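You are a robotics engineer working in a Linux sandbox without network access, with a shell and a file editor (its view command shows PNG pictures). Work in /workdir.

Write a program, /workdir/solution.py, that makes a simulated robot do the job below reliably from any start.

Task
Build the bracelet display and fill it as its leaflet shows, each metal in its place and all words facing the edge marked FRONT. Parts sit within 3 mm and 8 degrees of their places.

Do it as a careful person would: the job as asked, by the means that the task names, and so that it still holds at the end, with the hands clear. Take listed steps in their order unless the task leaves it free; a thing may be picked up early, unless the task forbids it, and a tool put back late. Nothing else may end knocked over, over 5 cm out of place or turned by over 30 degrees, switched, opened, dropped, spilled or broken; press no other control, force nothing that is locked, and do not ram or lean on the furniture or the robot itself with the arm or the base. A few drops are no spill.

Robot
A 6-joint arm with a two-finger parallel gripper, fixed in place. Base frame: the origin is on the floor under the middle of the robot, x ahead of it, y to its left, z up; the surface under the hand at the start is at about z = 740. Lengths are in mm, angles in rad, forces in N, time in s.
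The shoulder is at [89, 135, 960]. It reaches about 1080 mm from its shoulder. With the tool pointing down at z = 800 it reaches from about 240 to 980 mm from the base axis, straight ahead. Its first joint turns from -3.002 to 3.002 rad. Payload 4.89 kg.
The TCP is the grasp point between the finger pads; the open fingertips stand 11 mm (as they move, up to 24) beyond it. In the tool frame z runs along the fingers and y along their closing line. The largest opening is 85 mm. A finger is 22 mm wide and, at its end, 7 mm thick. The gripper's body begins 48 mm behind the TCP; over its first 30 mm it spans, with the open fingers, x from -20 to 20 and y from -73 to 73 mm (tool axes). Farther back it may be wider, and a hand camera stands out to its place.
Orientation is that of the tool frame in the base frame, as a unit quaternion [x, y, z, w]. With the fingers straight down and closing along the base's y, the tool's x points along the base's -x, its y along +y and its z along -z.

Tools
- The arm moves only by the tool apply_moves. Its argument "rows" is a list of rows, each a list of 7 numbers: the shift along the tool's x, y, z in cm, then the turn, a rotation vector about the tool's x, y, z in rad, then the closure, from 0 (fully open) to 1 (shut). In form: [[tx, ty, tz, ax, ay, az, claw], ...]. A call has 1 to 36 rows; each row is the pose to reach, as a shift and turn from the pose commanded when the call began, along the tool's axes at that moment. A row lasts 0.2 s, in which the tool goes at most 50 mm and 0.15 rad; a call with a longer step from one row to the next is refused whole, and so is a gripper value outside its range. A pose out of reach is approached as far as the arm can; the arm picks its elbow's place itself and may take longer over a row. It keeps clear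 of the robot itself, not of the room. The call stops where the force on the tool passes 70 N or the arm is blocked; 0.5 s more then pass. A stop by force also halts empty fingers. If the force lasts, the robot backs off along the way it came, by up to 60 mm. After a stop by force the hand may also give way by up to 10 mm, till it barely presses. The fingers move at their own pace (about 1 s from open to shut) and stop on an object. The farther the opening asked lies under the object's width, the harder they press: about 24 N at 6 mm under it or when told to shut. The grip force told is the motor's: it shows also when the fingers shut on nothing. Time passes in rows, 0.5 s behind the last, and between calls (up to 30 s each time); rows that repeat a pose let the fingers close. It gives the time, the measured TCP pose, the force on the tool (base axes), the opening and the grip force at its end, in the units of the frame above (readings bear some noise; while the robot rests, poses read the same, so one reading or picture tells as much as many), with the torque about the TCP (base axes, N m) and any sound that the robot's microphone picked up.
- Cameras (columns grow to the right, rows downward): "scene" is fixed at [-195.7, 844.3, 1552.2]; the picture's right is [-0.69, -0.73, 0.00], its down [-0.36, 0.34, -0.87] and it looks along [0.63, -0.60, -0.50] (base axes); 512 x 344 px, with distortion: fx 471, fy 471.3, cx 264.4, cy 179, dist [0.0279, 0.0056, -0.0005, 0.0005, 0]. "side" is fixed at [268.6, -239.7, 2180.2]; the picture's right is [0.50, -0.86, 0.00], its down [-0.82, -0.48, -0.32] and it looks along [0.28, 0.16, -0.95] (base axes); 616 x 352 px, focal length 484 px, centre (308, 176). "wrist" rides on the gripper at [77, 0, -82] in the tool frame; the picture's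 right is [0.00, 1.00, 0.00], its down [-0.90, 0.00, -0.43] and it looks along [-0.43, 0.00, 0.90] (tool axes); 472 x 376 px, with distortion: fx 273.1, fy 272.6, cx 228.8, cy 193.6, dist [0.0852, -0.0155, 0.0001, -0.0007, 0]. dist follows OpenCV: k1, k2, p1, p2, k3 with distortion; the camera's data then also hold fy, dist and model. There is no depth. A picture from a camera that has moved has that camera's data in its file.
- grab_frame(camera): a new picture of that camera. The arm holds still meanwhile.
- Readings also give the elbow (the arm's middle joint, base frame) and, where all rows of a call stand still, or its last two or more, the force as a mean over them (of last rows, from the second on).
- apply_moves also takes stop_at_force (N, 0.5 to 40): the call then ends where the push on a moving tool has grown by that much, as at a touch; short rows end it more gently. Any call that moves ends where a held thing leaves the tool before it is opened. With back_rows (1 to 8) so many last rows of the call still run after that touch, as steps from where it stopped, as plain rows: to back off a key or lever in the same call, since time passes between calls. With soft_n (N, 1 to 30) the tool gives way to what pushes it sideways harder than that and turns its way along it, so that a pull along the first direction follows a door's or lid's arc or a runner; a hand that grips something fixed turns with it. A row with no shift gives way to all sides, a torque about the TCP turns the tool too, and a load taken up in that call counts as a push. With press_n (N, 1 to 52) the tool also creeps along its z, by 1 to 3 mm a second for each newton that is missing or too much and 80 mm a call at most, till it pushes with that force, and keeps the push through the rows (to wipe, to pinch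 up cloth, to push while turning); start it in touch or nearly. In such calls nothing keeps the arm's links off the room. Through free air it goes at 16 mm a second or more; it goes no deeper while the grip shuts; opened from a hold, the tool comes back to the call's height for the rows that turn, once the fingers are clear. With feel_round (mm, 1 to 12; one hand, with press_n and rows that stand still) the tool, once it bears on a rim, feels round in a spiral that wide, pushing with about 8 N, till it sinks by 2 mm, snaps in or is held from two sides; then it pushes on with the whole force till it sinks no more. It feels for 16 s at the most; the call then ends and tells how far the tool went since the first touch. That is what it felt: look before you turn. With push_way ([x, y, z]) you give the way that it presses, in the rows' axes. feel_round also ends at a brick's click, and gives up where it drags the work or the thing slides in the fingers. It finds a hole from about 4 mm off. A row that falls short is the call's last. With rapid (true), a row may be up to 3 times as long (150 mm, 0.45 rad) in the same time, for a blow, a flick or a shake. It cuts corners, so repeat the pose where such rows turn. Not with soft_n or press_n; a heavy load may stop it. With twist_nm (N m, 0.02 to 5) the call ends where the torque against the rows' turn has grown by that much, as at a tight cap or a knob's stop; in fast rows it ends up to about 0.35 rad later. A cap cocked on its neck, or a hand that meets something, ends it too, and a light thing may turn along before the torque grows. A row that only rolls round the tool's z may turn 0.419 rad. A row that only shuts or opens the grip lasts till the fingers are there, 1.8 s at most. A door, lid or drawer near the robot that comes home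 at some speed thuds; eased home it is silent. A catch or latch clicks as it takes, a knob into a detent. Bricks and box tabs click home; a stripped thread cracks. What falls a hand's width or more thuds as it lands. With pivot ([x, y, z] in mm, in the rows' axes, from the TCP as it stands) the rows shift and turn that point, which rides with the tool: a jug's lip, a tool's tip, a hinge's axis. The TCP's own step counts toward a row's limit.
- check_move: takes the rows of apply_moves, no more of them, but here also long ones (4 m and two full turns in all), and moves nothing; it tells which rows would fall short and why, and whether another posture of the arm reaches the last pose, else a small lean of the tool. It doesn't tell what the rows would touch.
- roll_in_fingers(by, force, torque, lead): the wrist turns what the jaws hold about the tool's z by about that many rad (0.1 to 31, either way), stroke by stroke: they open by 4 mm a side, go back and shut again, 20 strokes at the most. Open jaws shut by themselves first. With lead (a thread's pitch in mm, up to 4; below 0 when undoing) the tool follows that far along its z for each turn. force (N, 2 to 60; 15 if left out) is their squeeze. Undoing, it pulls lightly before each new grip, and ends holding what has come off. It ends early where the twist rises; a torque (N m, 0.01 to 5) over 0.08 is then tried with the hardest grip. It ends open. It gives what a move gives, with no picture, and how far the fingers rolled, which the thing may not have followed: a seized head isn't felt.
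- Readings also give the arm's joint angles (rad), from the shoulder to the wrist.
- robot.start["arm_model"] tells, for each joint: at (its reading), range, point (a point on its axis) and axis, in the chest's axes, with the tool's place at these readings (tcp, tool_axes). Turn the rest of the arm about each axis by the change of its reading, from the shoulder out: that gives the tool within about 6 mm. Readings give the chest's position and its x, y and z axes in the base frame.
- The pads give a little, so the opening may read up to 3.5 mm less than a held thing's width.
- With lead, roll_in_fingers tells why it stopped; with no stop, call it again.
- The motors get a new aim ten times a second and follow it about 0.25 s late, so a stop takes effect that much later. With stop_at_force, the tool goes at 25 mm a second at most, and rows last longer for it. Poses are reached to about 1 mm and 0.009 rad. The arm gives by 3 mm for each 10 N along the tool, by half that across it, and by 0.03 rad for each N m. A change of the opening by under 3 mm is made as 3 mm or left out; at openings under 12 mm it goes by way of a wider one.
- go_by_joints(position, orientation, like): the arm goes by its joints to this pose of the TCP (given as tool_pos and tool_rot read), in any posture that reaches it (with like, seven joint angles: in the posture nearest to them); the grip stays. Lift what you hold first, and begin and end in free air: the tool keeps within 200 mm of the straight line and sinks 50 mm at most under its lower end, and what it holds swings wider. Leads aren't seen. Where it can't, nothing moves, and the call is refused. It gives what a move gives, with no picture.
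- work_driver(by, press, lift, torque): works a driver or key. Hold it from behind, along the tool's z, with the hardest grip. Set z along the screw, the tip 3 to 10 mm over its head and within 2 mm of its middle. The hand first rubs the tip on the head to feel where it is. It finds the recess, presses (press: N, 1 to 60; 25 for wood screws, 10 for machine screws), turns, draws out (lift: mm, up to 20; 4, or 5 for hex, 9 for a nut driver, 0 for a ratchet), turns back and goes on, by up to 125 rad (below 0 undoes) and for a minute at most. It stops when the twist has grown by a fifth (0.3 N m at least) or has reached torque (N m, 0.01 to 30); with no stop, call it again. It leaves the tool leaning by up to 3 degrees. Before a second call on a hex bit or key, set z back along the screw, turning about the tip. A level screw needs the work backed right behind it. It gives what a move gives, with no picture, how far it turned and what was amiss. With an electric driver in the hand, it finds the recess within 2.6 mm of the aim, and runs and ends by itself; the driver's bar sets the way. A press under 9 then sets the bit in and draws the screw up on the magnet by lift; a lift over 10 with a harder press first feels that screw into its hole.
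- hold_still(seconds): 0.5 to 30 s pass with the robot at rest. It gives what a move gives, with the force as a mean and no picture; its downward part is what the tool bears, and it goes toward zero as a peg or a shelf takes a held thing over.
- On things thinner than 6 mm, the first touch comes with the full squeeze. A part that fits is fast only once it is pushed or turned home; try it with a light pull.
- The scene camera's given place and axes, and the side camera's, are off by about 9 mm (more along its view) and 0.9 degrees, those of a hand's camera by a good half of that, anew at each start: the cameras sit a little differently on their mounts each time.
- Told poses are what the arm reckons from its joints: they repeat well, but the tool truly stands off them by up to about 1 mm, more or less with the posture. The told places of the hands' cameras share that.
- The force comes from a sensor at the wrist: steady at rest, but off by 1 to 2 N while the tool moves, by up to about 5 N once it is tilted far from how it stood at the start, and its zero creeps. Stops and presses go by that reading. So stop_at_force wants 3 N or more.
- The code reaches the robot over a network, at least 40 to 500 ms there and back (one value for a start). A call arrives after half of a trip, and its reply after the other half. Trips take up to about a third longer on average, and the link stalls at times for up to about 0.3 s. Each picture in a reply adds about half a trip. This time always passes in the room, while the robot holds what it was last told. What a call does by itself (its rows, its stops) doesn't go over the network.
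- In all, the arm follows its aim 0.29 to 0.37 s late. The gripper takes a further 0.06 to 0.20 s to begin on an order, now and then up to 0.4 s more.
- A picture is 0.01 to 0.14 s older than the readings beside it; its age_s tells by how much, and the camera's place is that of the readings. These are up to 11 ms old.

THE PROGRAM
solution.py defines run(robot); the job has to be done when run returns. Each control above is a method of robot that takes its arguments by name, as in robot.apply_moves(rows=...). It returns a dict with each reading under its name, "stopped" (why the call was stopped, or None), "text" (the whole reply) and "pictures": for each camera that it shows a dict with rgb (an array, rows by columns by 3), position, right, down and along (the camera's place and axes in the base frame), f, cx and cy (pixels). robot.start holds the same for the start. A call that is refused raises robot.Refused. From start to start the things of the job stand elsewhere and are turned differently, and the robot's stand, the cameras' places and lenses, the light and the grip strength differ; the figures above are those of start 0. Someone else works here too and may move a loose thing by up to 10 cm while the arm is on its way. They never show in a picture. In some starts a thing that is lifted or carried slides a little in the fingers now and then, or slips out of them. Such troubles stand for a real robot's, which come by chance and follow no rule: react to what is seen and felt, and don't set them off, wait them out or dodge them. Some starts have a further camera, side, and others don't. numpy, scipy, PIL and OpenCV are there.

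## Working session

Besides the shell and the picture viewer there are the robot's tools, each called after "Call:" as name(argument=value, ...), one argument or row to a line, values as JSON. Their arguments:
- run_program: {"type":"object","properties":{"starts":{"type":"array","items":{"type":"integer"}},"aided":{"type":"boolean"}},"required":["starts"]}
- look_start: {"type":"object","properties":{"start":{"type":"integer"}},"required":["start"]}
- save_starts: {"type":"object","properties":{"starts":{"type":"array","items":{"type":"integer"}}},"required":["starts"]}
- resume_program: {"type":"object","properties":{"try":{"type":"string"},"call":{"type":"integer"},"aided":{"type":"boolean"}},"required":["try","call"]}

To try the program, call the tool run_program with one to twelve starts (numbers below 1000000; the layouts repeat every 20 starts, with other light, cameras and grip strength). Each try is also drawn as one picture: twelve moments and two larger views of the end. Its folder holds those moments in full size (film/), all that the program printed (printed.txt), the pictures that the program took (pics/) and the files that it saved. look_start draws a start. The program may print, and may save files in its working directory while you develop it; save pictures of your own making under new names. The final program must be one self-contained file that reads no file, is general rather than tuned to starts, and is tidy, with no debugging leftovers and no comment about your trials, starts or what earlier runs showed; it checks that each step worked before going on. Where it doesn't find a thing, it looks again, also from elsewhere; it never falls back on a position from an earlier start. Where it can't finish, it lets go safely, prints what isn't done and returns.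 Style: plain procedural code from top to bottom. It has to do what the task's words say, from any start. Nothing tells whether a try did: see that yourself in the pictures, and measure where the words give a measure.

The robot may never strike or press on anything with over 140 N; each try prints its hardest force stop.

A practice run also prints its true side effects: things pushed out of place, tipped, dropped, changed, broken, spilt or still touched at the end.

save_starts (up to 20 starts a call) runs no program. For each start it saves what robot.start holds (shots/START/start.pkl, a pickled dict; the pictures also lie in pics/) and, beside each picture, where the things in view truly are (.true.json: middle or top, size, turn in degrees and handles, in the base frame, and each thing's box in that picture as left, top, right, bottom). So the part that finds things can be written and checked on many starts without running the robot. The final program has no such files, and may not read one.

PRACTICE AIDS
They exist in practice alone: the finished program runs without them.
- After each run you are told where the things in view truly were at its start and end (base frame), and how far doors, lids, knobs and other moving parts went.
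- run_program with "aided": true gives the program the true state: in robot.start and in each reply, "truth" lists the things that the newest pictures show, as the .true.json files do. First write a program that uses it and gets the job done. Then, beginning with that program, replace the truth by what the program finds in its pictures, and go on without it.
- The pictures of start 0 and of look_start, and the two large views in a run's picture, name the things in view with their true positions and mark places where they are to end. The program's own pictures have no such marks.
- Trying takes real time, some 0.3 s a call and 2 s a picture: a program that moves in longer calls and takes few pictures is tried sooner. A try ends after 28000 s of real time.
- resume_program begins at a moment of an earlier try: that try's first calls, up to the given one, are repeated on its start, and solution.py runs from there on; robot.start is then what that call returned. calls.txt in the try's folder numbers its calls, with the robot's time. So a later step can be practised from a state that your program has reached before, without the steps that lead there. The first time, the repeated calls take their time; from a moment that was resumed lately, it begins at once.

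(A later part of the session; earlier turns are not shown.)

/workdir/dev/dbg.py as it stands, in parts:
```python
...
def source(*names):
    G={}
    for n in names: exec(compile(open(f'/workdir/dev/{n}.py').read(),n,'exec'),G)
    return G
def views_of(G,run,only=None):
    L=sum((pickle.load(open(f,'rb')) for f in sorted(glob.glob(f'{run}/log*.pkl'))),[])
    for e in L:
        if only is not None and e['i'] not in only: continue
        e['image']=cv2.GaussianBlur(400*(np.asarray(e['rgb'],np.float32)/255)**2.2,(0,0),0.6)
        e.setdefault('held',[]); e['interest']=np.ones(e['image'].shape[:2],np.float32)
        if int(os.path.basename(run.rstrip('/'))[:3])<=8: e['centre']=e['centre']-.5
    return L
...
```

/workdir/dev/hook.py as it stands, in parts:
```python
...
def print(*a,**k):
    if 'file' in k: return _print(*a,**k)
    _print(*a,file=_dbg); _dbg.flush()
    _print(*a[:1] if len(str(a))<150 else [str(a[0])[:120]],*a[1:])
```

```bash
cd /workdir/dev; N=42 python3 rep.py '021*' | grep -v " hold " | cut -c1-150
```

```text
021_start0 Not done: middle former of the upper ste cpu 432 | max mm 1.3 deg 0.7 | retries {'left f lower': 2, 'middle f lower': 3, 'right f lower': 2
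     53 lower: down 0 0 True slide -0.0 d 0.1 0.6 4.8 | 0.2 -0.3 0.0
     54 lower: down 0 0 True slide 0.0 d 0.6 0.1 4.8 | 0.0 -0.1 -0.2
     56 lower: display 0.34 d -2.6 -0.1 -0.0 | 0.1 0.0 -0.0
     61 upper: display 0.45 d 2.1 -0.8 0.0 | -0.1 -0.0 -0.0
     70 upper: display 0.47 d -2.1 0.8 0.0 | 0.0 -0.0 -0.0
     78 left f lower: TEST drop former 63 d d 0.4 -32.2 29.5 | 0.5 0.3 0.1
     82 left f lower: hunt 0.85 703.8 137.2 739.9 | 2.9 0.6 -0.0
     82 left f lower: truth near [704. 137. 753.]: {'centre': [703.0, 138.0, 753.0], 'yaw': -177.0, 'tilt': 0}
     104 middle f lower: TEST drop former 42 d d 0.1 -8.8 29.1 | 0.1 0.1 0.0
     108 middle f lower: hunt 0.84 639.8 104.8 740.0 | 9.4 1.3 -0.3
     108 middle f lower: truth near [640. 105. 753.]: {'centre': [639.0, 106.0, 753.0], 'yaw': -171.0, 'tilt': 0}
     125 middle f lower: hunt 0.88 543.3 125.1 740.3 | -171.5 -0.5 0.5
     125 middle f lower: truth near [543. 125. 753.]: {'centre': [542.0, 126.0, 753.0], 'yaw': -171.0, 'tilt': 0}
     148 right f lower: TEST drop former 50 d d 0.7 -9.0 29.2 | -0.3 0.1 0.3
     152 right f lower: hunt 0.83 574.8 107.0 739.8 | 10.6 0.3 -0.5
     152 right f lower: truth near [575. 107. 753.]: {'centre': [574.0, 108.0, 753.0], 'yaw': 11.0, 'tilt': 0}
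     158 right f lower: display 0.58 d 2.2 -0.9 -0.3 | -0.0 0.0 0.0
     164 right f lower: down 0 0 True slide 0.0 d 0.0 0.3 8.3 | 0.2 0.3 0.0
     165 right f lower: down 0 0 True slide 0.0 d 0.2 0.1 8.4 | -0.3 -0.3 0.1
     167 right f lower: display 0.73 d -2.4 0.8 0.3 | 0.0 -0.0 -0.0
     172 left f upper: display 0.57 d 2.2 -1.0 -0.0 | -0.0 0.0 -0.0
     178 left f upper: TEST drop former 117 d d 0.5 -74.7 18.6 | 0.3 0.1 -0.1
     182 left f upper: display 0.75 d -2.2 1.2 0.2 | -0.0 -0.0 0.0
     182 left f upper: hunt 0.68 716.1 116.7 771.2 | -174.6 3.1 -147.9
     182 left f upper: truth near [717. 110. 760.]: {'centre': [716.0, 110.0, 760.0], 'yaw': -174.0, 'tilt': 148}
     212 left f upper: display 0.58 d 2.2 -1.2 0.0 | 0.1 0.0 -0.0
     219 left f upper: down 0 0 True slide 0.0 d 0.1 -0.4 8.2 | -0.1 -0.0 0.0
     220 left f upper: down 0 0 True slide -0.0 d 0.3 -0.2 8.4 | -0.1 -0.0 -0.0
     222 left f upper: display 0.69 d -2.5 0.8 0.1 | -0.2 0.0 -0.0
     227 middle f upper: display 0.70 d 2.2 -0.9 -0.0 | 0.2 0.0 -0.0
     233 middle f upper: TEST drop former 8 d d 1.0 -1.0 38.3 | -0.1 -0.0 -0.0
     237 middle f upper: hunt 0.23
     241 middle f upper: hunt 0.37 658.0 -52.2 788.0 | 23.4 -15.7 129.7
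     245 middle f upper: hunt 0.37 658.0 -52.2 788.0 | 23.4 -15.7 129.7
021_start3 Not done: upper step; left former of the cpu 789 | max mm 1.2 deg 1.3 | retries {'upper': 4, 'left f lower': 4, 'middle f lower': 2, 'right
     67 left f lower: TEST drop former 40 d d 0.5 -8.5 28.3 | 0.1 0.0 -0.3
     71 left f lower: hunt 0.67 531.0 263.4 760.7 | -159.0 -5.1 91.3
     71 left f lower: truth near [526. 275. 760.]: {'centre': [526.0, 276.0, 760.0], 'yaw': -159.0, 'tilt': 92}
     116 middle f lower: TEST drop former 57 d d -0.3 -7.8 28.3 | 0.6 0.1 -0.0
     120 middle f lower: hunt 0.75 582.1 294.3 739.1 | 48.2 -0.2 0.7
     120 middle f lower: truth near [582. 294. 752.]: {'centre': [582.0, 294.0, 753.0], 'yaw': -132.0, 'tilt': 0}
     142 right f lower: TEST drop former 61 d d -0.0 -31.9 28.9 | 0.1 -0.1 0.1
     146 right f lower: hunt 0.61 618.5 331.6 766.2 | 7.9 0.4 179.8
     146 right f lower: truth near [618. 331. 753.]: {'centre': [618.0, 332.0, 753.0], 'yaw': -172.0, 'tilt': 180}
     192 left f upper: TEST drop former 60 d d -0.4 -21.6 27.8 | -0.1 -0.0 -0.2
     196 left f upper: hunt 0.66 617.4 165.8 765.9 | 161.8 1.9 -179.7
     196 left f upper: truth near [618. 166. 753.]: {'centre': [618.0, 166.0, 753.0], 'yaw': -19.0, 'tilt': 180}
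     242 middle f upper: TEST drop former 13 d d -0.6 -0.1 39.2 | -0.5 -0.1 0.0
     246 middle f upper: hunt 0.58 523.4 472.4 757.8 | 31.5 -0.5 1.4
     246 middle f upper: truth near [523. 472. 771.]: {'centre': [523.0, 472.0, 771.0], 'yaw': 30.0, 'tilt': 0}
     260 middle f upper: placed False d 0.3 1.1 0.0 | -0.4 0.0 0.0
     268 middle f upper: hunt 0.84 555.6 613.9 739.9 | 19.7 0.0 -0.4
     268 middle f upper: truth near [556. 614. 753.]: {'centre': [555.0, 614.0, 753.0], 'yaw': 20.0, 'tilt': 0}
     272 final left former of the upper step False d -0.4 0.7 -0.2 | -0.6 0.0 -0.0
     272 final upper step False d -0.4 0.1 -0.3 | -0.2 0.0 -0.1
     274 upper: placed False d -0.4 -0.1 0.0 | -0.2 0.0 0.0
     286 upper: hunt 0.28
     290 upper: hunt 0.29 238.8 529.3 832.2 | 132.7 7.8 67.7
     294 upper: hunt 0.29 238.8 529.3 832.2 | 132.7 7.8 67.7
     294 upper: truth near [244. 535. 835.]: {'centre': [433.0, 384.0, 809.0], 'yaw': 21.0, 'tilt': 0}
     307 upper: hunt 0.28
     311 upper: hunt 0.28
     315 upper: hunt 0.30 216.5 566.0 787.0 | 131.1 8.1 59.3
     315 upper: truth near [221. 571. 791.]: {'centre': [433.0, 384.0, 809.0], 'yaw': 21.0, 'tilt': 0}
     330 upper: hunt 0.28
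     334 upper: hunt 0.28
     338 upper: hunt 0.28
     338 upper: truth near [221. 571. 791.]: {'centre': [433.0, 384.0, 809.0], 'yaw': 21.0, 'tilt': 0}
021_start5 Not done: right former of the upper step cpu 403 | max mm 1.0 deg 0.6 | retries {'left f lower': 3, 'middle f lower': 4, 'right f lower': 4
     67 left f lower: TEST drop former 28 d d -0.3 -0.2 28.5 | -0.0 0.0 -0.2
     71 left f lower: hunt 0.80 338.6 440.7 759.5 | -32.9 0.0 88.9
     71 left f lower: truth near [332. 430. 760.]: {'centre': [332.0, 429.0, 760.0], 'yaw': 147.0, 'tilt': 90}
     106 middle f lower: TEST drop former 51 d d 0.2 -9.1 29.4 | -0.2 0.3 -0.1
     110 middle f lower: hunt 0.69 396.6 385.9 766.2 | -25.8 -0.3 -178.9
     110 middle f lower: truth near [397. 386. 753.]: {'centre': [397.0, 386.0, 753.0], 'yaw': 155.0, 'tilt': 180}
      middle f lower: A move was refused: row 1 steps farther than a row can; nothing moved
     156 right f lower: TEST drop former 42 d d -0.8 -8.8 27.9 | 0.1 0.1 -0.0
     160 right f lower: hunt 0.70 433.1 327.6 759.6 | 130.9 -0.7 93.7
     160 right f lower: truth near [443. 336. 759.]: {'centre': [443.0, 336.0, 760.0], 'yaw': 132.0, 'tilt': 92}
     206 left f upper: TEST drop former 119 d d 0.1 -75.0 18.2 | -0.0 0.2 0.2
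     210 left f upper: hunt 0.84 331.4 419.0 740.3 | -38.8 1.1 -1.1
     210 left f upper: truth near [332. 419. 753.]: {'centre': [332.0, 418.0, 753.0], 'yaw': 142.0, 'tilt': 0}
     223 left f upper: down 0 0 True slide 0.0 d 0.4 0.7 4.3 | -0.1 0.2 0.1
     224 left f upper: down 0 0 True slide 0.0 d 0.3 -0.7 8.1 | 0.3 0.2 0.2
     237 middle f upper: TEST drop former 50 d d -1.2 -22.7 38.7 | -0.0 -0.0 0.1
     241 middle f upper: hunt 0.23
     245 middle f upper: hunt 0.23
     249 middle f upper: hunt 0.23
     249 middle f upper: truth near [481. 476. 880.]: {'centre': [447.0, 538.0, 842.0], 'yaw': 137.0, 'tilt': 0}
021_start6 Not done: middle former of the lower ste cpu 316 | max mm 0.9 deg 0.4 | retries {'left f lower': 5, 'middle f lower': 12}
     25 right side: down 0 0 True slide -0.0 d 0.4 -0.3 10.5 | 0.2 0.1 -0.0
     26 right side: down 0 0 True slide -0.0 d -0.2 -0.6 11.9 | 0.3 0.0 0.0
     39 left side: down 0 0 True slide -0.0 d 0.1 0.1 10.8 | 0.1 0.3 -0.0
     72 left f lower: TEST drop former 36 d d -0.1 -9.1 28.7 | -0.1 -0.0 -0.3
     76 left f lower: hunt 0.77 617.8 -238.6 766.4 | -168.0 0.6 179.3
     76 left f lower: truth near [ 618. -238.  753.]: {'centre': [618.0, -239.0, 753.0], 'yaw': -168.0, 'tilt': 180}
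     88 left f lower: down 0 0 True slide 0.0 d 6.1 -0.3 12.8 | -0.1 0.1 -0.0
     89 left f lower: down 1.2 0 True slide 0.0 d 7.8 -0.0 11.7 | -0.2 0.3 -0.2
     97 left f lower: hunt 0.63 517.8 -307.6 766.6 | 119.3 -0.2 179.9
     97 left f lower: truth near [ 518. -308.  754.]: {'centre': [517.0, -308.0, 753.0], 'yaw': -61.0, 'tilt': 180}
     142 middle f lower: TEST drop former 1 d d 0.5 0.6 28.3 | -0.2 -0.1 0.0
     146 middle f lower: hunt 0.83 715.4 -229.2 766.5 | -127.0 0.2 180.0
     146 middle f lower: truth near [ 715. -229.  753.]: {'centre': [715.0, -229.0, 753.0], 'yaw': -127.0, 'tilt': 180}
```

```bash
cd /workdir/runs; awk '/^\[25[0-9]\]|^\[26[0-9]\]|^\[27[0-4]\]/' 021_start3/dbg.txt | cut -c1-110 | grep -v "snap" | head -70; grep -n -B3 -A3 "refused" 021_start5/dbg.txt | cut -c1-120
```

```text
[250]   display 0.73 d -0.1 -0.0 0.3 | -0.1 0.0 -0.0
[250]   refit former 0.68 d 0.0 0.2 -0.2 | -0.3 -0.0 -0.0
[250]   final left former of the upper step True d -0.5 0.7 -0.2 | -0.6 0.0 -0.0
[250]   refit former 0.74 d 0.0 0.0 -0.1 | -0.2 0.0 0.0
[250]   final right former of the lower step True d -0.7 0.6 -0.1 | -0.0 0.0 -0.1
[250]   refit former 0.70 d 0.0 -0.7 -0.1 | 0.2 0.0 0.0
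[250]   final middle former of the lower step True d -0.1 -0.1 -0.1 | 0.1 0.1 -0.1
[250]   refit former 0.66 d 0.0 -0.4 -0.1 | -0.2 0.0 0.0
[250]   final left former of the lower step True d -0.3 0.4 -0.2 | -0.6 0.1 -0.1
[250] == middle former of the upper step 523.4 472.4 757.8 | 31.5 -0.5 1.4
[252]   display 0.76 d 0.2 -0.4 -0.3 | 0.1 -0.0 -0.0
[254]   refit former 0.55 d -0.4 -0.7 0.5 | -1.4 0.4 -1.0
[254]   grasp merit -13.6 room 1.0 w 55 0.0 9.9 25.8 | 90.0 37.5 0.0
[255]   refit former 0.55 d 0.0 0.0 0.0 | -0.0 -0.0 0.0
[256]   hold 0.21 54.8 -0.2 0.2 -0.3 | -1.8 0.0 0.5
[257]   hold 0.25 54.8 -0.0 0.0 -0.0 | 0.0 0.0 0.0
[258]   hold 0.53 54.8 0.5 0.4 -0.5 | 1.8 -0.0 0.1
[258]   down 0 0 True slide 0.7 d 1.5 -0.4 -0.7 | 0.1 -0.4 -0.0
[260]   display 0.51 d -0.1 -0.1 0.2 | 0.2 -0.0 -0.0
[260]   refit former 0.09 d -0.1 -0.1 0.0 | -0.2 0.0 -0.0
[260]   placed False d 0.3 1.1 0.0 | -0.4 0.0 0.0
[264]   refit former 0.13 d -0.2 0.6 -1.0 | -1.7 -0.0 -0.0
[264]   refit cuff 0.49 d 0.0 -0.1 0.0 | -0.2 -0.0 0.0
[264]   metals br[ 0.44 -0.87] co[ 1.06 -0.53] al[-0.03  0.04] br[ 0.51 -1.19] al[-0.03  0.09] co[ 1.04 -0.5 ]
[268]   display 0.64 d -0.4 0.0 0.2 | -0.1 0.0 0.0
[268]   refit cuff 0.49 d 0.1 -0.0 0.0 | -0.3 -0.0 -0.0
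[268] hunt 0.84 555.6 613.9 739.9 | 19.7 0.0 -0.4
[268]   truth near [556. 614. 753.]: {'centre': [555.0, 614.0, 753.0], 'yaw': 20.0, 'tilt': 0}
[272]   display 0.66 d -0.2 -0.0 0.1 | 0.0 0.0 0.0
[272]   refit former 0.12 d 0.1 -0.2 0.0 | -0.5 -0.0 0.0
[272]   final left former of the upper step False d -0.4 0.7 -0.2 | -0.6 0.0 -0.0
[272]   refit former 0.48 d -0.2 -0.6 -0.0 | -0.8 0.0 0.0
[272]   final right former of the lower step True d -0.9 -0.1 -0.2 | -0.9 0.1 -0.1
[272]   refit former 0.69 d -0.1 0.1 -0.1 | -0.2 0.0 -0.0
[272]   final middle former of the lower step True d -0.2 0.0 -0.2 | -0.1 0.1 -0.1
[272]   refit former 0.67 d -0.1 -0.6 -0.1 | 0.8 -0.0 0.0
[272]   final left former of the lower step True d -0.4 -0.1 -0.3 | 0.3 0.1 -0.1
[272]   refit step 0.16 d -0.0 0.2 -0.1 | -0.1 0.0 0.0
[272]   final upper step False d -0.4 0.1 -0.3 | -0.2 0.0 -0.1
[272] == upper step 530.0 445.0 820.3 | 21.1 0.0 -0.1
[274]   display 0.58 d -0.1 0.2 -0.0 | 0.0 0.0 -0.0
[274]   refit step 0.13 d -0.2 0.0 -0.0 | 0.4 0.0 0.0
[274]   placed False d -0.4 -0.1 0.0 | -0.2 0.0 0.0
157-[114]   final upper step True d 0.6 -0.5 0.3 | -0.0 -0.0 0.1
158-[114] snap 513
159-[114] == middle former of the lower step 396.6 385.9 766.2 | -25.8 -0.3 -178.9
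160:A move was refused: row 1 steps farther than a row can; nothing moved
161-[117]   refit former 0.69 d 0.7 0.1 -0.3 | -1.3 -0.7 -1.3
162-[117]   grasp merit -10.9 room 7.9 w 55 0.0 12.8 3.1 | 90.0 -52.5 180.0
163-[118]   refit former 0.72 d 0.1 -0.1 0.4 | 0.5 0.2 -0.1
```

```bash
cd /workdir/dev; python3 ov.py 021_start3 259,260,269,270 1.0 2
```

```text
(no output)
```

View /workdir/pics/a.png

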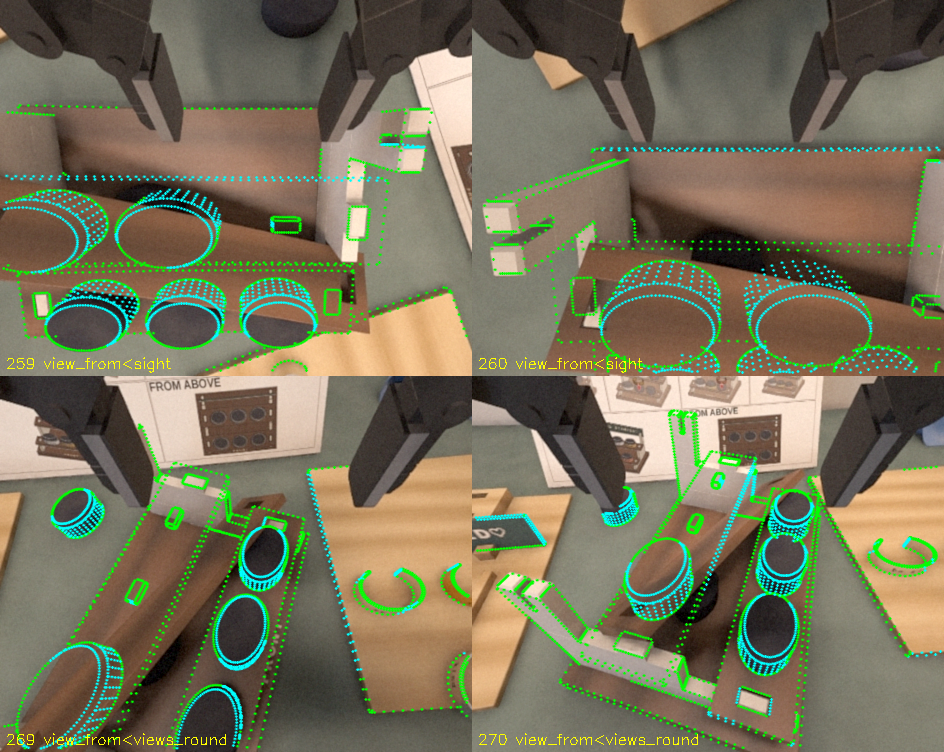

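```bash
cd /workdir/dev; python3 ov.py 021_start5 238,240,241,244,248,249 0.9 3 n; cp ../pics/a.png ../pics/b.png; cat t_hunt.py; sed -n '505,520p' ../runs/021_start5/trace.txt | cut -c1-120
```

```text
# t_hunt.py RUN [k] : replays the k-th hunt of a run
from dbg import *
import time
G=source('s0_head','s1_pose','s2_shape','s3_vision','s4_fit','s5_move','s6_find','s7_handle'); G['show']=lambda *a:None
globals().update({k:v for k,v in G.items() if not k.startswith('__')})
def txt(T): return 'None' if T is None else '%.1f %.1f %.1f | %.1f %.1f %.1f'%(*T[:3,3],*Rotation.from_matrix(T[:3,:3]).as_euler('ZYX',degrees=True))
def cases(run):
    run=glob.glob('/workdir/runs/'+run)[0]; L=views_of(G,run); S=pickle.load(open(run+'/snaps.pkl','rb'))
    for n,s in S.items():
        st,jobs=pickle.loads(s); f=[p for p in st['parts'] if p['fallen']]
        if not f: continue
        V=[e for e in L if e['n']>n][:4]
        if len(V)<4: continue
        state.clear(); state.update(st); part=f[0]; part.setdefault('last_held',part['pose']); state['parts']=all_but(part); follow_display(V)
        if part['kind'] in INSIDE and 'colour' not in part: part['colour']=np.median(colours_at(L[9:18],part['home'],INSIDE[part['kind']]),axis=0)
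        key={'cuff':'wide cuff'}.get(part['kind'],part['kind'])
        known=[middle_of(p['kind'],p['pose']) for p in parts_of(part['kind'])]
        tr=[x for x in (V[-1]['truth'] or []) if key in x['name'] and not (key=='step' and 'stepped' in x['name']) and min([np.linalg.norm(k-x['centre']) for k in known]+[99])>15]
        yield n,part,V,[(x['centre'],x['yaw'],x['tilt']) for x in tr]
if __name__=='__main__':
  for r in sys.argv[1:]:
    for n,part,V,tr in cases(r):
        t=time.time(); T,s=fallen_pose(part,V); print(r,n,V[0]['i'],part['kind'],'%.2f'%s,txt(T),'mid',T is not None and middle_of(part['kind'],T).round(),'truth',tr,'%.0fs'%(time.time()-t))
506 move<travel<view_from<views_round 1  812.5 [427.6, 422.0, 943.1] [0.7, -0.9, -0.7] 84.7 0.1  
507 travel<view_from<views_round<inspect 6  814.4 [452.1, 531.0, 942.5] [0.2, -0.4, -0.6] 84.7 0.3  
508 move<travel<view_from<views_round 1  815.3 [453.3, 531.9, 943.4] [0.1, -0.5, -0.3] 84.7 0.0  
509 look 113
510 move<travel<view_from<views_round 2  816.6 [453.1, 531.9, 971.4] [-0.1, 0.0, -0.8] 84.7 0.1  
511 travel<view_from<views_round<inspect 4  818.1 [519.2, 512.0, 971.8] [-0.1, -0.4, -0.7] 84.7 0.1  
512 move<travel<view_from<views_round 1  819.0 [517.8, 512.2, 971.7] [-0.8, 0.0, -0.7] 84.7 0.1  
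513 look 114
514 move<travel<view_from<views_round 1  821.2 [517.7, 512.2, 977.3] [0.1, -0.5, -0.1] 84.7 0.1  
515 travel<view_from<views_round<free_spot 14  824.8 [316.4, 309.1, 1048.5] [0.7, 0.6, -0.9] 84.7 0.1  
516 move<travel<view_from<views_round 1  825.7 [315.6, 309.3, 1046.2] [-0.5, 0.1, -0.3] 84.7 0.1  
517 look 115
518 move<travel<view_from<sight 1  834.9 [315.6, 309.3, 1046.3] [-0.4, -0.2, 0.0] 84.7 0.1  
519 travel<view_from<sight<pick 36  842.2 [323.7, 338.5, 805.1] [1.2, -0.2, -0.9] 84.7 0.0  
520 look 116
521 move<travel<view_from<sight 1  843.4 [323.8, 338.3, 804.9] [0.9, -0.3, -1.2] 84.7 0.0  
```

View /workdir/pics/b.png

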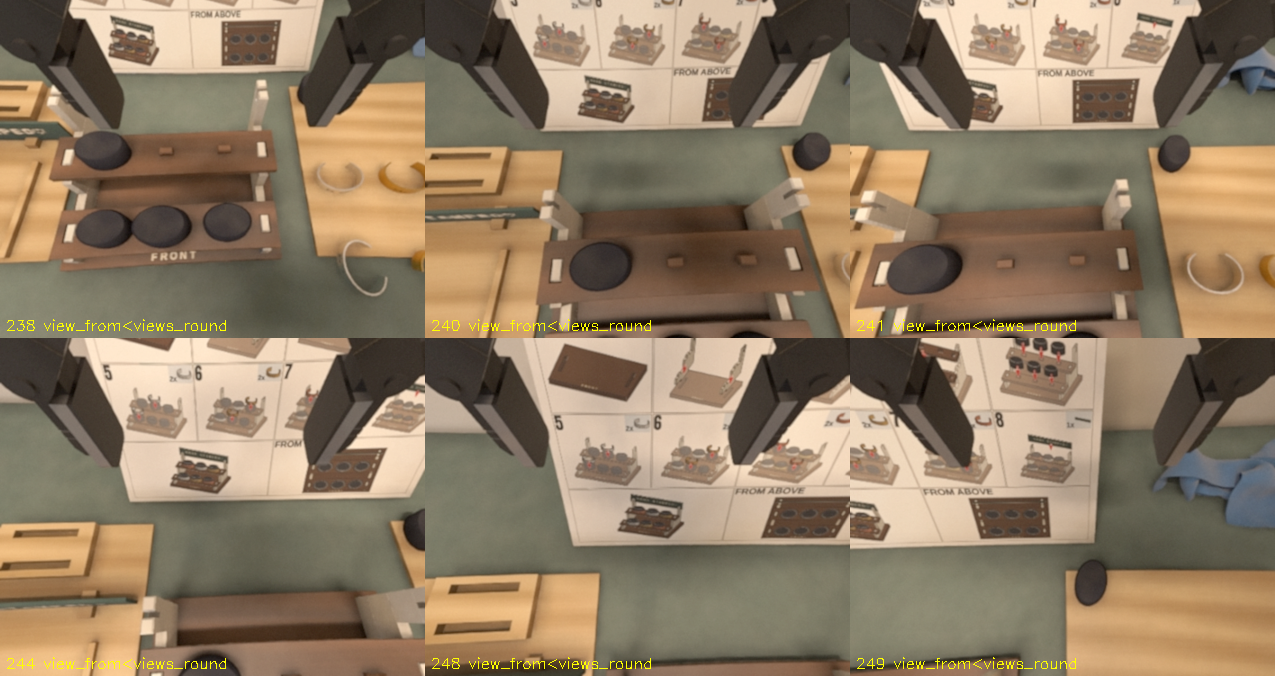

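```bash
cd /workdir/runs; awk '/^\[249\]/{p=1} p' 021_start5/dbg.txt | grep -vE "snap|final|refit|display|metals| hold " | cut -c1-110 | head -40; echo; awk '/^\[245\]/{p=1} p' 021_start0/dbg.txt | grep -vE "snap|final|display|metals| hold |refit cuff" | cut -c1-110 | head -14; echo;  awk '/^\[76\]/{p=1} p' 021_start6/dbg.txt | grep -vE "snap|final|display|metals|refit cuff" | cut -c1-110 | head -32
```

```text
[249] hunt 0.23
[249]   truth near [481. 476. 880.]: {'centre': [447.0, 538.0, 842.0], 'yaw': 137.0, 'tilt': 0}
[253] == middle former of the upper step 759.8 447.2 747.9 | 28.1 0.0 -0.0
[257]   grasp merit 4.0 room 21.2 w 40 0.0 0.0 31.7 | 0.0 0.0 0.0
[262]   down 0 0 True slide 0.0 d -0.3 0.4 0.4 | -0.1 0.2 0.0
[264]   placed True d 0.2 -0.4 0.0 | -0.0 0.0 0.0
[270] found former 0.36 729.3 610.7 742.1 | 53.7 8.0 4.5
[273] == right former of the upper step 729.3 610.7 742.1 | 53.7 8.0 4.5
[284] found cuff 0.48 785.1 198.4 748.1 | -45.5 -0.0 -0.0
[293] found former 0.33 951.3 452.1 744.8 | 146.1 -3.9 4.9
[296] == right former of the upper step 951.3 452.1 744.8 | 146.1 -3.9 4.9
Not done: right former of the upper step; aluminium cuff on the left former of the lower step; aluminium cuff 
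cpu 403

[245]   refit board 0.83 d -0.6 0.2 0.1 | 0.0 -0.4 0.0
[245]   refit former 0.82 d 0.2 0.3 -0.0 | 0.2 -0.0 -0.0
[245] hunt 0.37 658.0 -52.2 788.0 | 23.4 -15.7 129.7
[245]   truth near [664. -60. 780.]: {'centre': [670.0, -58.0, 771.0], 'yaw': 25.0, 'tilt': 0}
[249]   refit former 0.74 d -0.2 0.1 -0.1 | 0.3 0.0 -0.0
[249]   refit former 0.68 d 0.2 0.0 -0.1 | 0.3 0.0 -0.0
[249]   refit former 0.78 d -0.2 -0.4 -0.1 | 0.3 -0.0 0.0
[249]   refit former 0.75 d 0.1 0.0 -0.0 | -0.1 0.0 -0.0
[249] == middle former of the upper step 658.0 -52.2 788.0 | 23.4 -15.7 129.7
[252]   refit former 0.16 d 0.6 0.3 -0.3 | 2.6 0.2 2.1
[256]   refit former 0.82 d 0.1 -0.1 0.0 | -0.7 0.0 0.0
[256] == middle former of the upper step 658.0 -52.2 788.0 | 23.4 -15.7 129.7
[259]   refit former 0.17 d 0.5 0.9 -0.3 | 2.3 0.0 1.5
[263]   refit former 0.84 d -0.2 0.1 0.0 | -0.1 -0.0 0.0

[76]   refit former 0.87 d 0.4 0.0 0.0 | -0.2 -0.0 0.0
[76]   refit former 0.87 d 0.1 0.0 0.1 | -0.0 0.0 0.0
[76]   refit former 0.87 d 0.3 0.1 0.2 | -0.1 -0.0 0.0
[76]   refit former 0.87 d 0.2 0.0 0.1 | -0.0 -0.0 -0.0
[76] hunt 0.77 617.8 -238.6 766.4 | -168.0 0.6 179.3
[76]   truth near [ 618. -238.  753.]: {'centre': [618.0, -239.0, 753.0], 'yaw': -168.0, 'tilt': 180}
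[80]   refit step 0.53 d 0.1 -0.0 -0.1 | -0.1 -0.0 0.0
[80]   refit step 0.50 d -0.1 0.0 0.1 | -0.0 -0.0 0.0
[80] == left former of the lower step 617.8 -238.6 766.4 | -168.0 0.6 179.3
[83]   refit former 0.75 d 0.3 -0.1 0.4 | 0.6 0.3 1.2
[83]   grasp merit -10.0 room 5.1 w 55 -0.0 -14.0 4.9 | -90.0 -60.0 -180.0
[84]   refit former 0.77 d -0.1 -0.1 -0.0 | 0.0 0.1 0.0
[85]   hold 0.56 54.7 0.2 -0.1 -0.6 | 0.2 0.0 -0.2
[86]   hold 0.52 54.7 0.0 -0.0 0.0 | -0.0 0.0 -0.2
[87]   hold 0.47 54.7 -0.0 0.0 -0.0 | -0.3 -0.0 -0.3
[88]   hold 0.51 54.7 0.0 0.0 -0.0 | -0.5 -0.0 -0.4
[88]   down 0 0 True slide 0.0 d 6.1 -0.3 12.8 | -0.1 0.1 -0.0
[89]   hold 0.52 54.7 -0.0 0.0 -0.0 | -0.5 -0.0 -0.4
[89]   down 1.2 0 True slide 0.0 d 7.8 -0.0 11.7 | -0.2 0.3 -0.2
[93]   refit former 0.82 d -0.3 0.0 -0.0 | 0.4 0.0 -0.0
[93]   refit former 0.86 d 0.2 0.1 -0.1 | 0.4 -0.0 0.0
[93]   refit former 0.86 d 0.1 0.3 -0.0 | 0.4 0.0 -0.0
[93]   refit former 0.83 d 0.3 0.3 0.0 | 1.1 -0.0 0.0
[93]   refit former 0.84 d -0.1 0.1 -0.1 | 0.3 -0.0 -0.0
[93]   refit former 0.08 d -0.5 2.1 1.9 | -0.8 4.2 6.5
[97]   refit former 0.84 d 0.2 0.2 -0.0 | 0.1 -0.0 0.0
[97]   refit former 0.83 d 0.1 0.2 0.0 | 0.2 -0.0 -0.0
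[97]   refit former 0.86 d -0.1 -0.3 -0.0 | -0.1 -0.0 0.0
[97]   refit former 0.84 d 0.1 0.1 0.0 | 0.1 -0.0 -0.0
[97] hunt 0.63 517.8 -307.6 766.6 | 119.3 -0.2 179.9
[97]   truth near [ 518. -308.  754.]: {'centre': [517.0, -308.0, 753.0], 'yaw': -61.0, 'tilt': 180}
[101]   refit step 0.50 d 0.1 -0.1 -0.2 | -0.0 -0.0 0.0
```

```bash
cd /workdir/dev; python3 - <<'EOF'
from dbg import *
G=source('s0_head','s1_pose')
L=views_of(G,'/workdir/runs/021_start5',[])
for i in (237,238,240,244,249,250,253,256,264,270,280,296):
    print(i,[(x['centre'],x['tilt']) for x in L[i]['truth'] if 'former' in x['name'] and x['centre'][2] not in (806,842)])
L=views_of(G,'/workdir/runs/021_start6',[])
for i in (83,86,88,89,90):
    print(i,[(x['centre'],x['yaw'],x['tilt']) for x in L[i]['truth'] if 'former' in x['name'] and x['centre'][1]>-320])
EOF
grep -n "look 87" ../runs/021_start6/trace.txt | cut -d: -f1 | while read n; do sed -n "$n,$((n+32))p" ../runs/021_start6/trace.txt | cut -c1-150; done
```

```text
237 [([379.0, 366.0, 790.0], 1), ([760.0, 447.0, 761.0], 0)]
238 [([437.0, 429.0, 832.0], 0), ([760.0, 447.0, 761.0], 0)]
240 [([437.0, 429.0, 832.0], 0), ([760.0, 447.0, 761.0], 0)]
244 [([437.0, 429.0, 832.0], 0), ([760.0, 447.0, 761.0], 0)]
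249 [([437.0, 429.0, 832.0], 0), ([760.0, 447.0, 761.0], 0)]
250 [([437.0, 429.0, 832.0], 0), ([760.0, 447.0, 761.0], 0)]
253 [([437.0, 429.0, 832.0], 0), ([760.0, 447.0, 761.0], 0)]
256 [([437.0, 429.0, 832.0], 0), ([760.0, 447.0, 761.0], 0)]
264 [([541.0, 532.0, 771.0], 180)]
270 [([541.0, 532.0, 771.0], 180)]
280 [([541.0, 532.0, 771.0], 180)]
296 [([541.0, 532.0, 771.0], 180)]
83 [([618.0, -239.0, 753.0], -168.0, 180)]
86 [([617.0, -239.0, 781.0], -168.0, 180)]
88 [([487.0, -301.0, 783.0], -135.0, 90)]
89 [([486.0, -302.0, 783.0], -135.0, 91)]
90 [([517.0, -308.0, 753.0], -61.0, 180)]
403 look 87
404 move<travel<carry<carry 1  641.9 [480.1, -294.1, 810.4] [-1.0, 0.4, 1.1] 54.7 33.2  
405 travel<carry<carry<lower 1  642.8 [479.6, -295.1, 810.6] [-1.4, 0.2, 0.7] 54.7 33.4  
406 move<travel<carry<carry 1  643.8 [480.6, -294.4, 797.2] [-0.8, 0.9, 1.4] 54.7 33.2  
407 look 88
408 move<settle<touch_down<lower 1  645.0 [479.8, -295.1, 795.9] [-0.8, 0.3, 1.5] 54.7 33.3  
409 move<settle<touch_down<lower 1  646.0 [479.7, -295.1, 797.0] [-1.0, -0.4, 1.0] 54.7 33.6  
410 move<settle<touch_down<lower 1  646.9 [479.7, -295.0, 796.7] [-0.4, 0.3, 1.4] 54.7 33.5  
411 creep<touch_down<lower<put_down 9 4 648.8 [478.8, -294.2, 788.9] [-0.6, 0.0, 1.7] 54.7 34.0 stopped in row 7: the force on the tool changed by 
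412 move<lower<put_down<turn_over 2  650.0 [480.1, -295.3, 796.1] [-0.7, 1.0, 0.6] 54.7 33.7  
413 move<travel<carry<carry 1  650.9 [480.2, -295.2, 797.3] [-0.7, 0.8, 0.2] 54.7 33.1  
414 look 89
415 move<settle<touch_down<lower 1  652.2 [480.2, -295.4, 795.9] [-1.3, 0.3, 0.4] 54.7 33.8  
416 move<settle<touch_down<lower 1  653.1 [480.8, -296.1, 796.5] [-0.4, -0.1, 0.7] 54.7 32.9  
417 move<settle<touch_down<lower 1  654.1 [481.3, -295.1, 797.5] [-1.0, 0.9, 0.6] 54.7 33.5  
418 creep<touch_down<lower<put_down 10 4 656.0 [480.4, -295.5, 788.8] [-1.4, 1.0, 2.3] 54.7 33.5 stopped in row 7: the force on the tool changed by 
419 move<lower<put_down<turn_over 2  657.2 [480.4, -295.7, 796.1] [-0.2, -0.7, 0.3] 54.7 33.4  
420 move<travel<put_down<turn_over 2  658.4 [480.1, -295.5, 817.0] [-1.2, 0.3, 0.5] 54.7 33.7  
421 travel<put_down<turn_over<place_part 1  659.3 [474.2, -301.0, 817.2] [-0.8, 0.1, 0.0] 54.7 33.6  
422 move<travel<put_down<turn_over 1  660.3 [472.9, -301.1, 817.1] [-0.8, 0.1, 0.2] 54.7 34.0  
423 creep<put_down<turn_over<place_part 30 4 664.1 [473.0, -300.9, 789.5] [-0.5, 0.1, 1.5] 54.7 33.8 stopped in row 17: the force on the tool changed 
424 grip<release<put_down<turn_over 1  665.3 [473.0, -300.9, 789.4] [-0.4, 0.4, 1.1] 62.7 0.1  
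425 move<release<put_down<turn_over 9  667.9 [456.5, -284.6, 828.5] [-1.0, -0.5, 0.3] 62.7 0.0  
426 grip<work_on<work_on<build 1  669.2 [456.5, -284.7, 828.6] [-1.1, -0.3, 0.6] 84.8 0.1  
427 move<travel<view_from<views_round 6  671.2 [456.1, -285.6, 936.9] [-0.8, -0.1, 0.1] 84.8 0.1  
428 travel<view_from<views_round<views_near 8  673.5 [401.2, -324.8, 937.6] [-0.2, 0.4, -0.3] 84.8 0.0  
429 move<travel<view_from<views_round 1  674.5 [401.2, -324.7, 937.5] [0.4, 0.4, 0.2] 84.8 0.0  
430 look 90
431 move<travel<view_from<views_round 7  676.8 [441.6, -209.2, 937.2] [-0.6, 0.6, 0.5] 84.8 0.0  
432 look 91
433 move<travel<view_from<views_round 9  679.4 [551.1, -314.2, 937.6] [-0.1, 1.4, 0.9] 84.8 0.1  
434 look 92
435 move<travel<view_from<views_round 5  681.3 [502.3, -390.0, 936.9] [0.5, 1.1, 0.2] 84.8 0.2  
```

```bash
cd /workdir/runs; for d in 020* 021*; do echo -n "$d: "; awk '/== /{exit} /found/{c[$3]++} END{for(k in c) printf "%s %d ",k,c[k]; print ""}' $d/dbg.txt; done; grep -h "found cuff" 021_start6/dbg.txt | head -8
```

```text
020_start21: side 2 step 2 board 1 cuff 6 former 6 sign 1 tray 1 
020_start22: side 2 step 2 board 1 cuff 6 former 6 sign 1 tray 1 
020_start23: side 2 step 2 board 1 cuff 6 former 6 sign 1 
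020_start24: side 2 step 2 board 1 cuff 6 former 6 sign 1 
020_start27: side 2 step 2 board 1 cuff 6 former 6 sign 1 tray 1 
020_start28: side 2 step 2 board 1 cuff 6 former 6 sign 1 tray 1 
021_start0: side 2 step 2 board 1 cuff 6 former 6 sign 1 
021_start3: side 2 step 2 board 1 cuff 6 former 6 sign 1 
021_start5: side 2 step 2 board 1 cuff 6 former 6 sign 1 tray 1 
021_start6: side 2 step 2 board 1 cuff 6 former 6 sign 1 tray 1 
[14] found cuff 0.66 449.1 -315.8 740.0 | 34.2 -0.0 -0.0
[14] found cuff 0.60 596.5 -529.9 748.0 | -78.6 0.0 -0.0
[14] found cuff 0.59 571.4 -388.9 748.1 | 24.3 0.0 0.0
[14] found cuff 0.52 645.4 -424.8 748.1 | -88.8 -0.0 0.0
[14] found cuff 0.49 491.1 -463.6 740.0 | 97.4 0.0 -0.0
[14] found cuff 0.38 790.7 -515.8 738.5 | -76.5 -3.9 10.6
```

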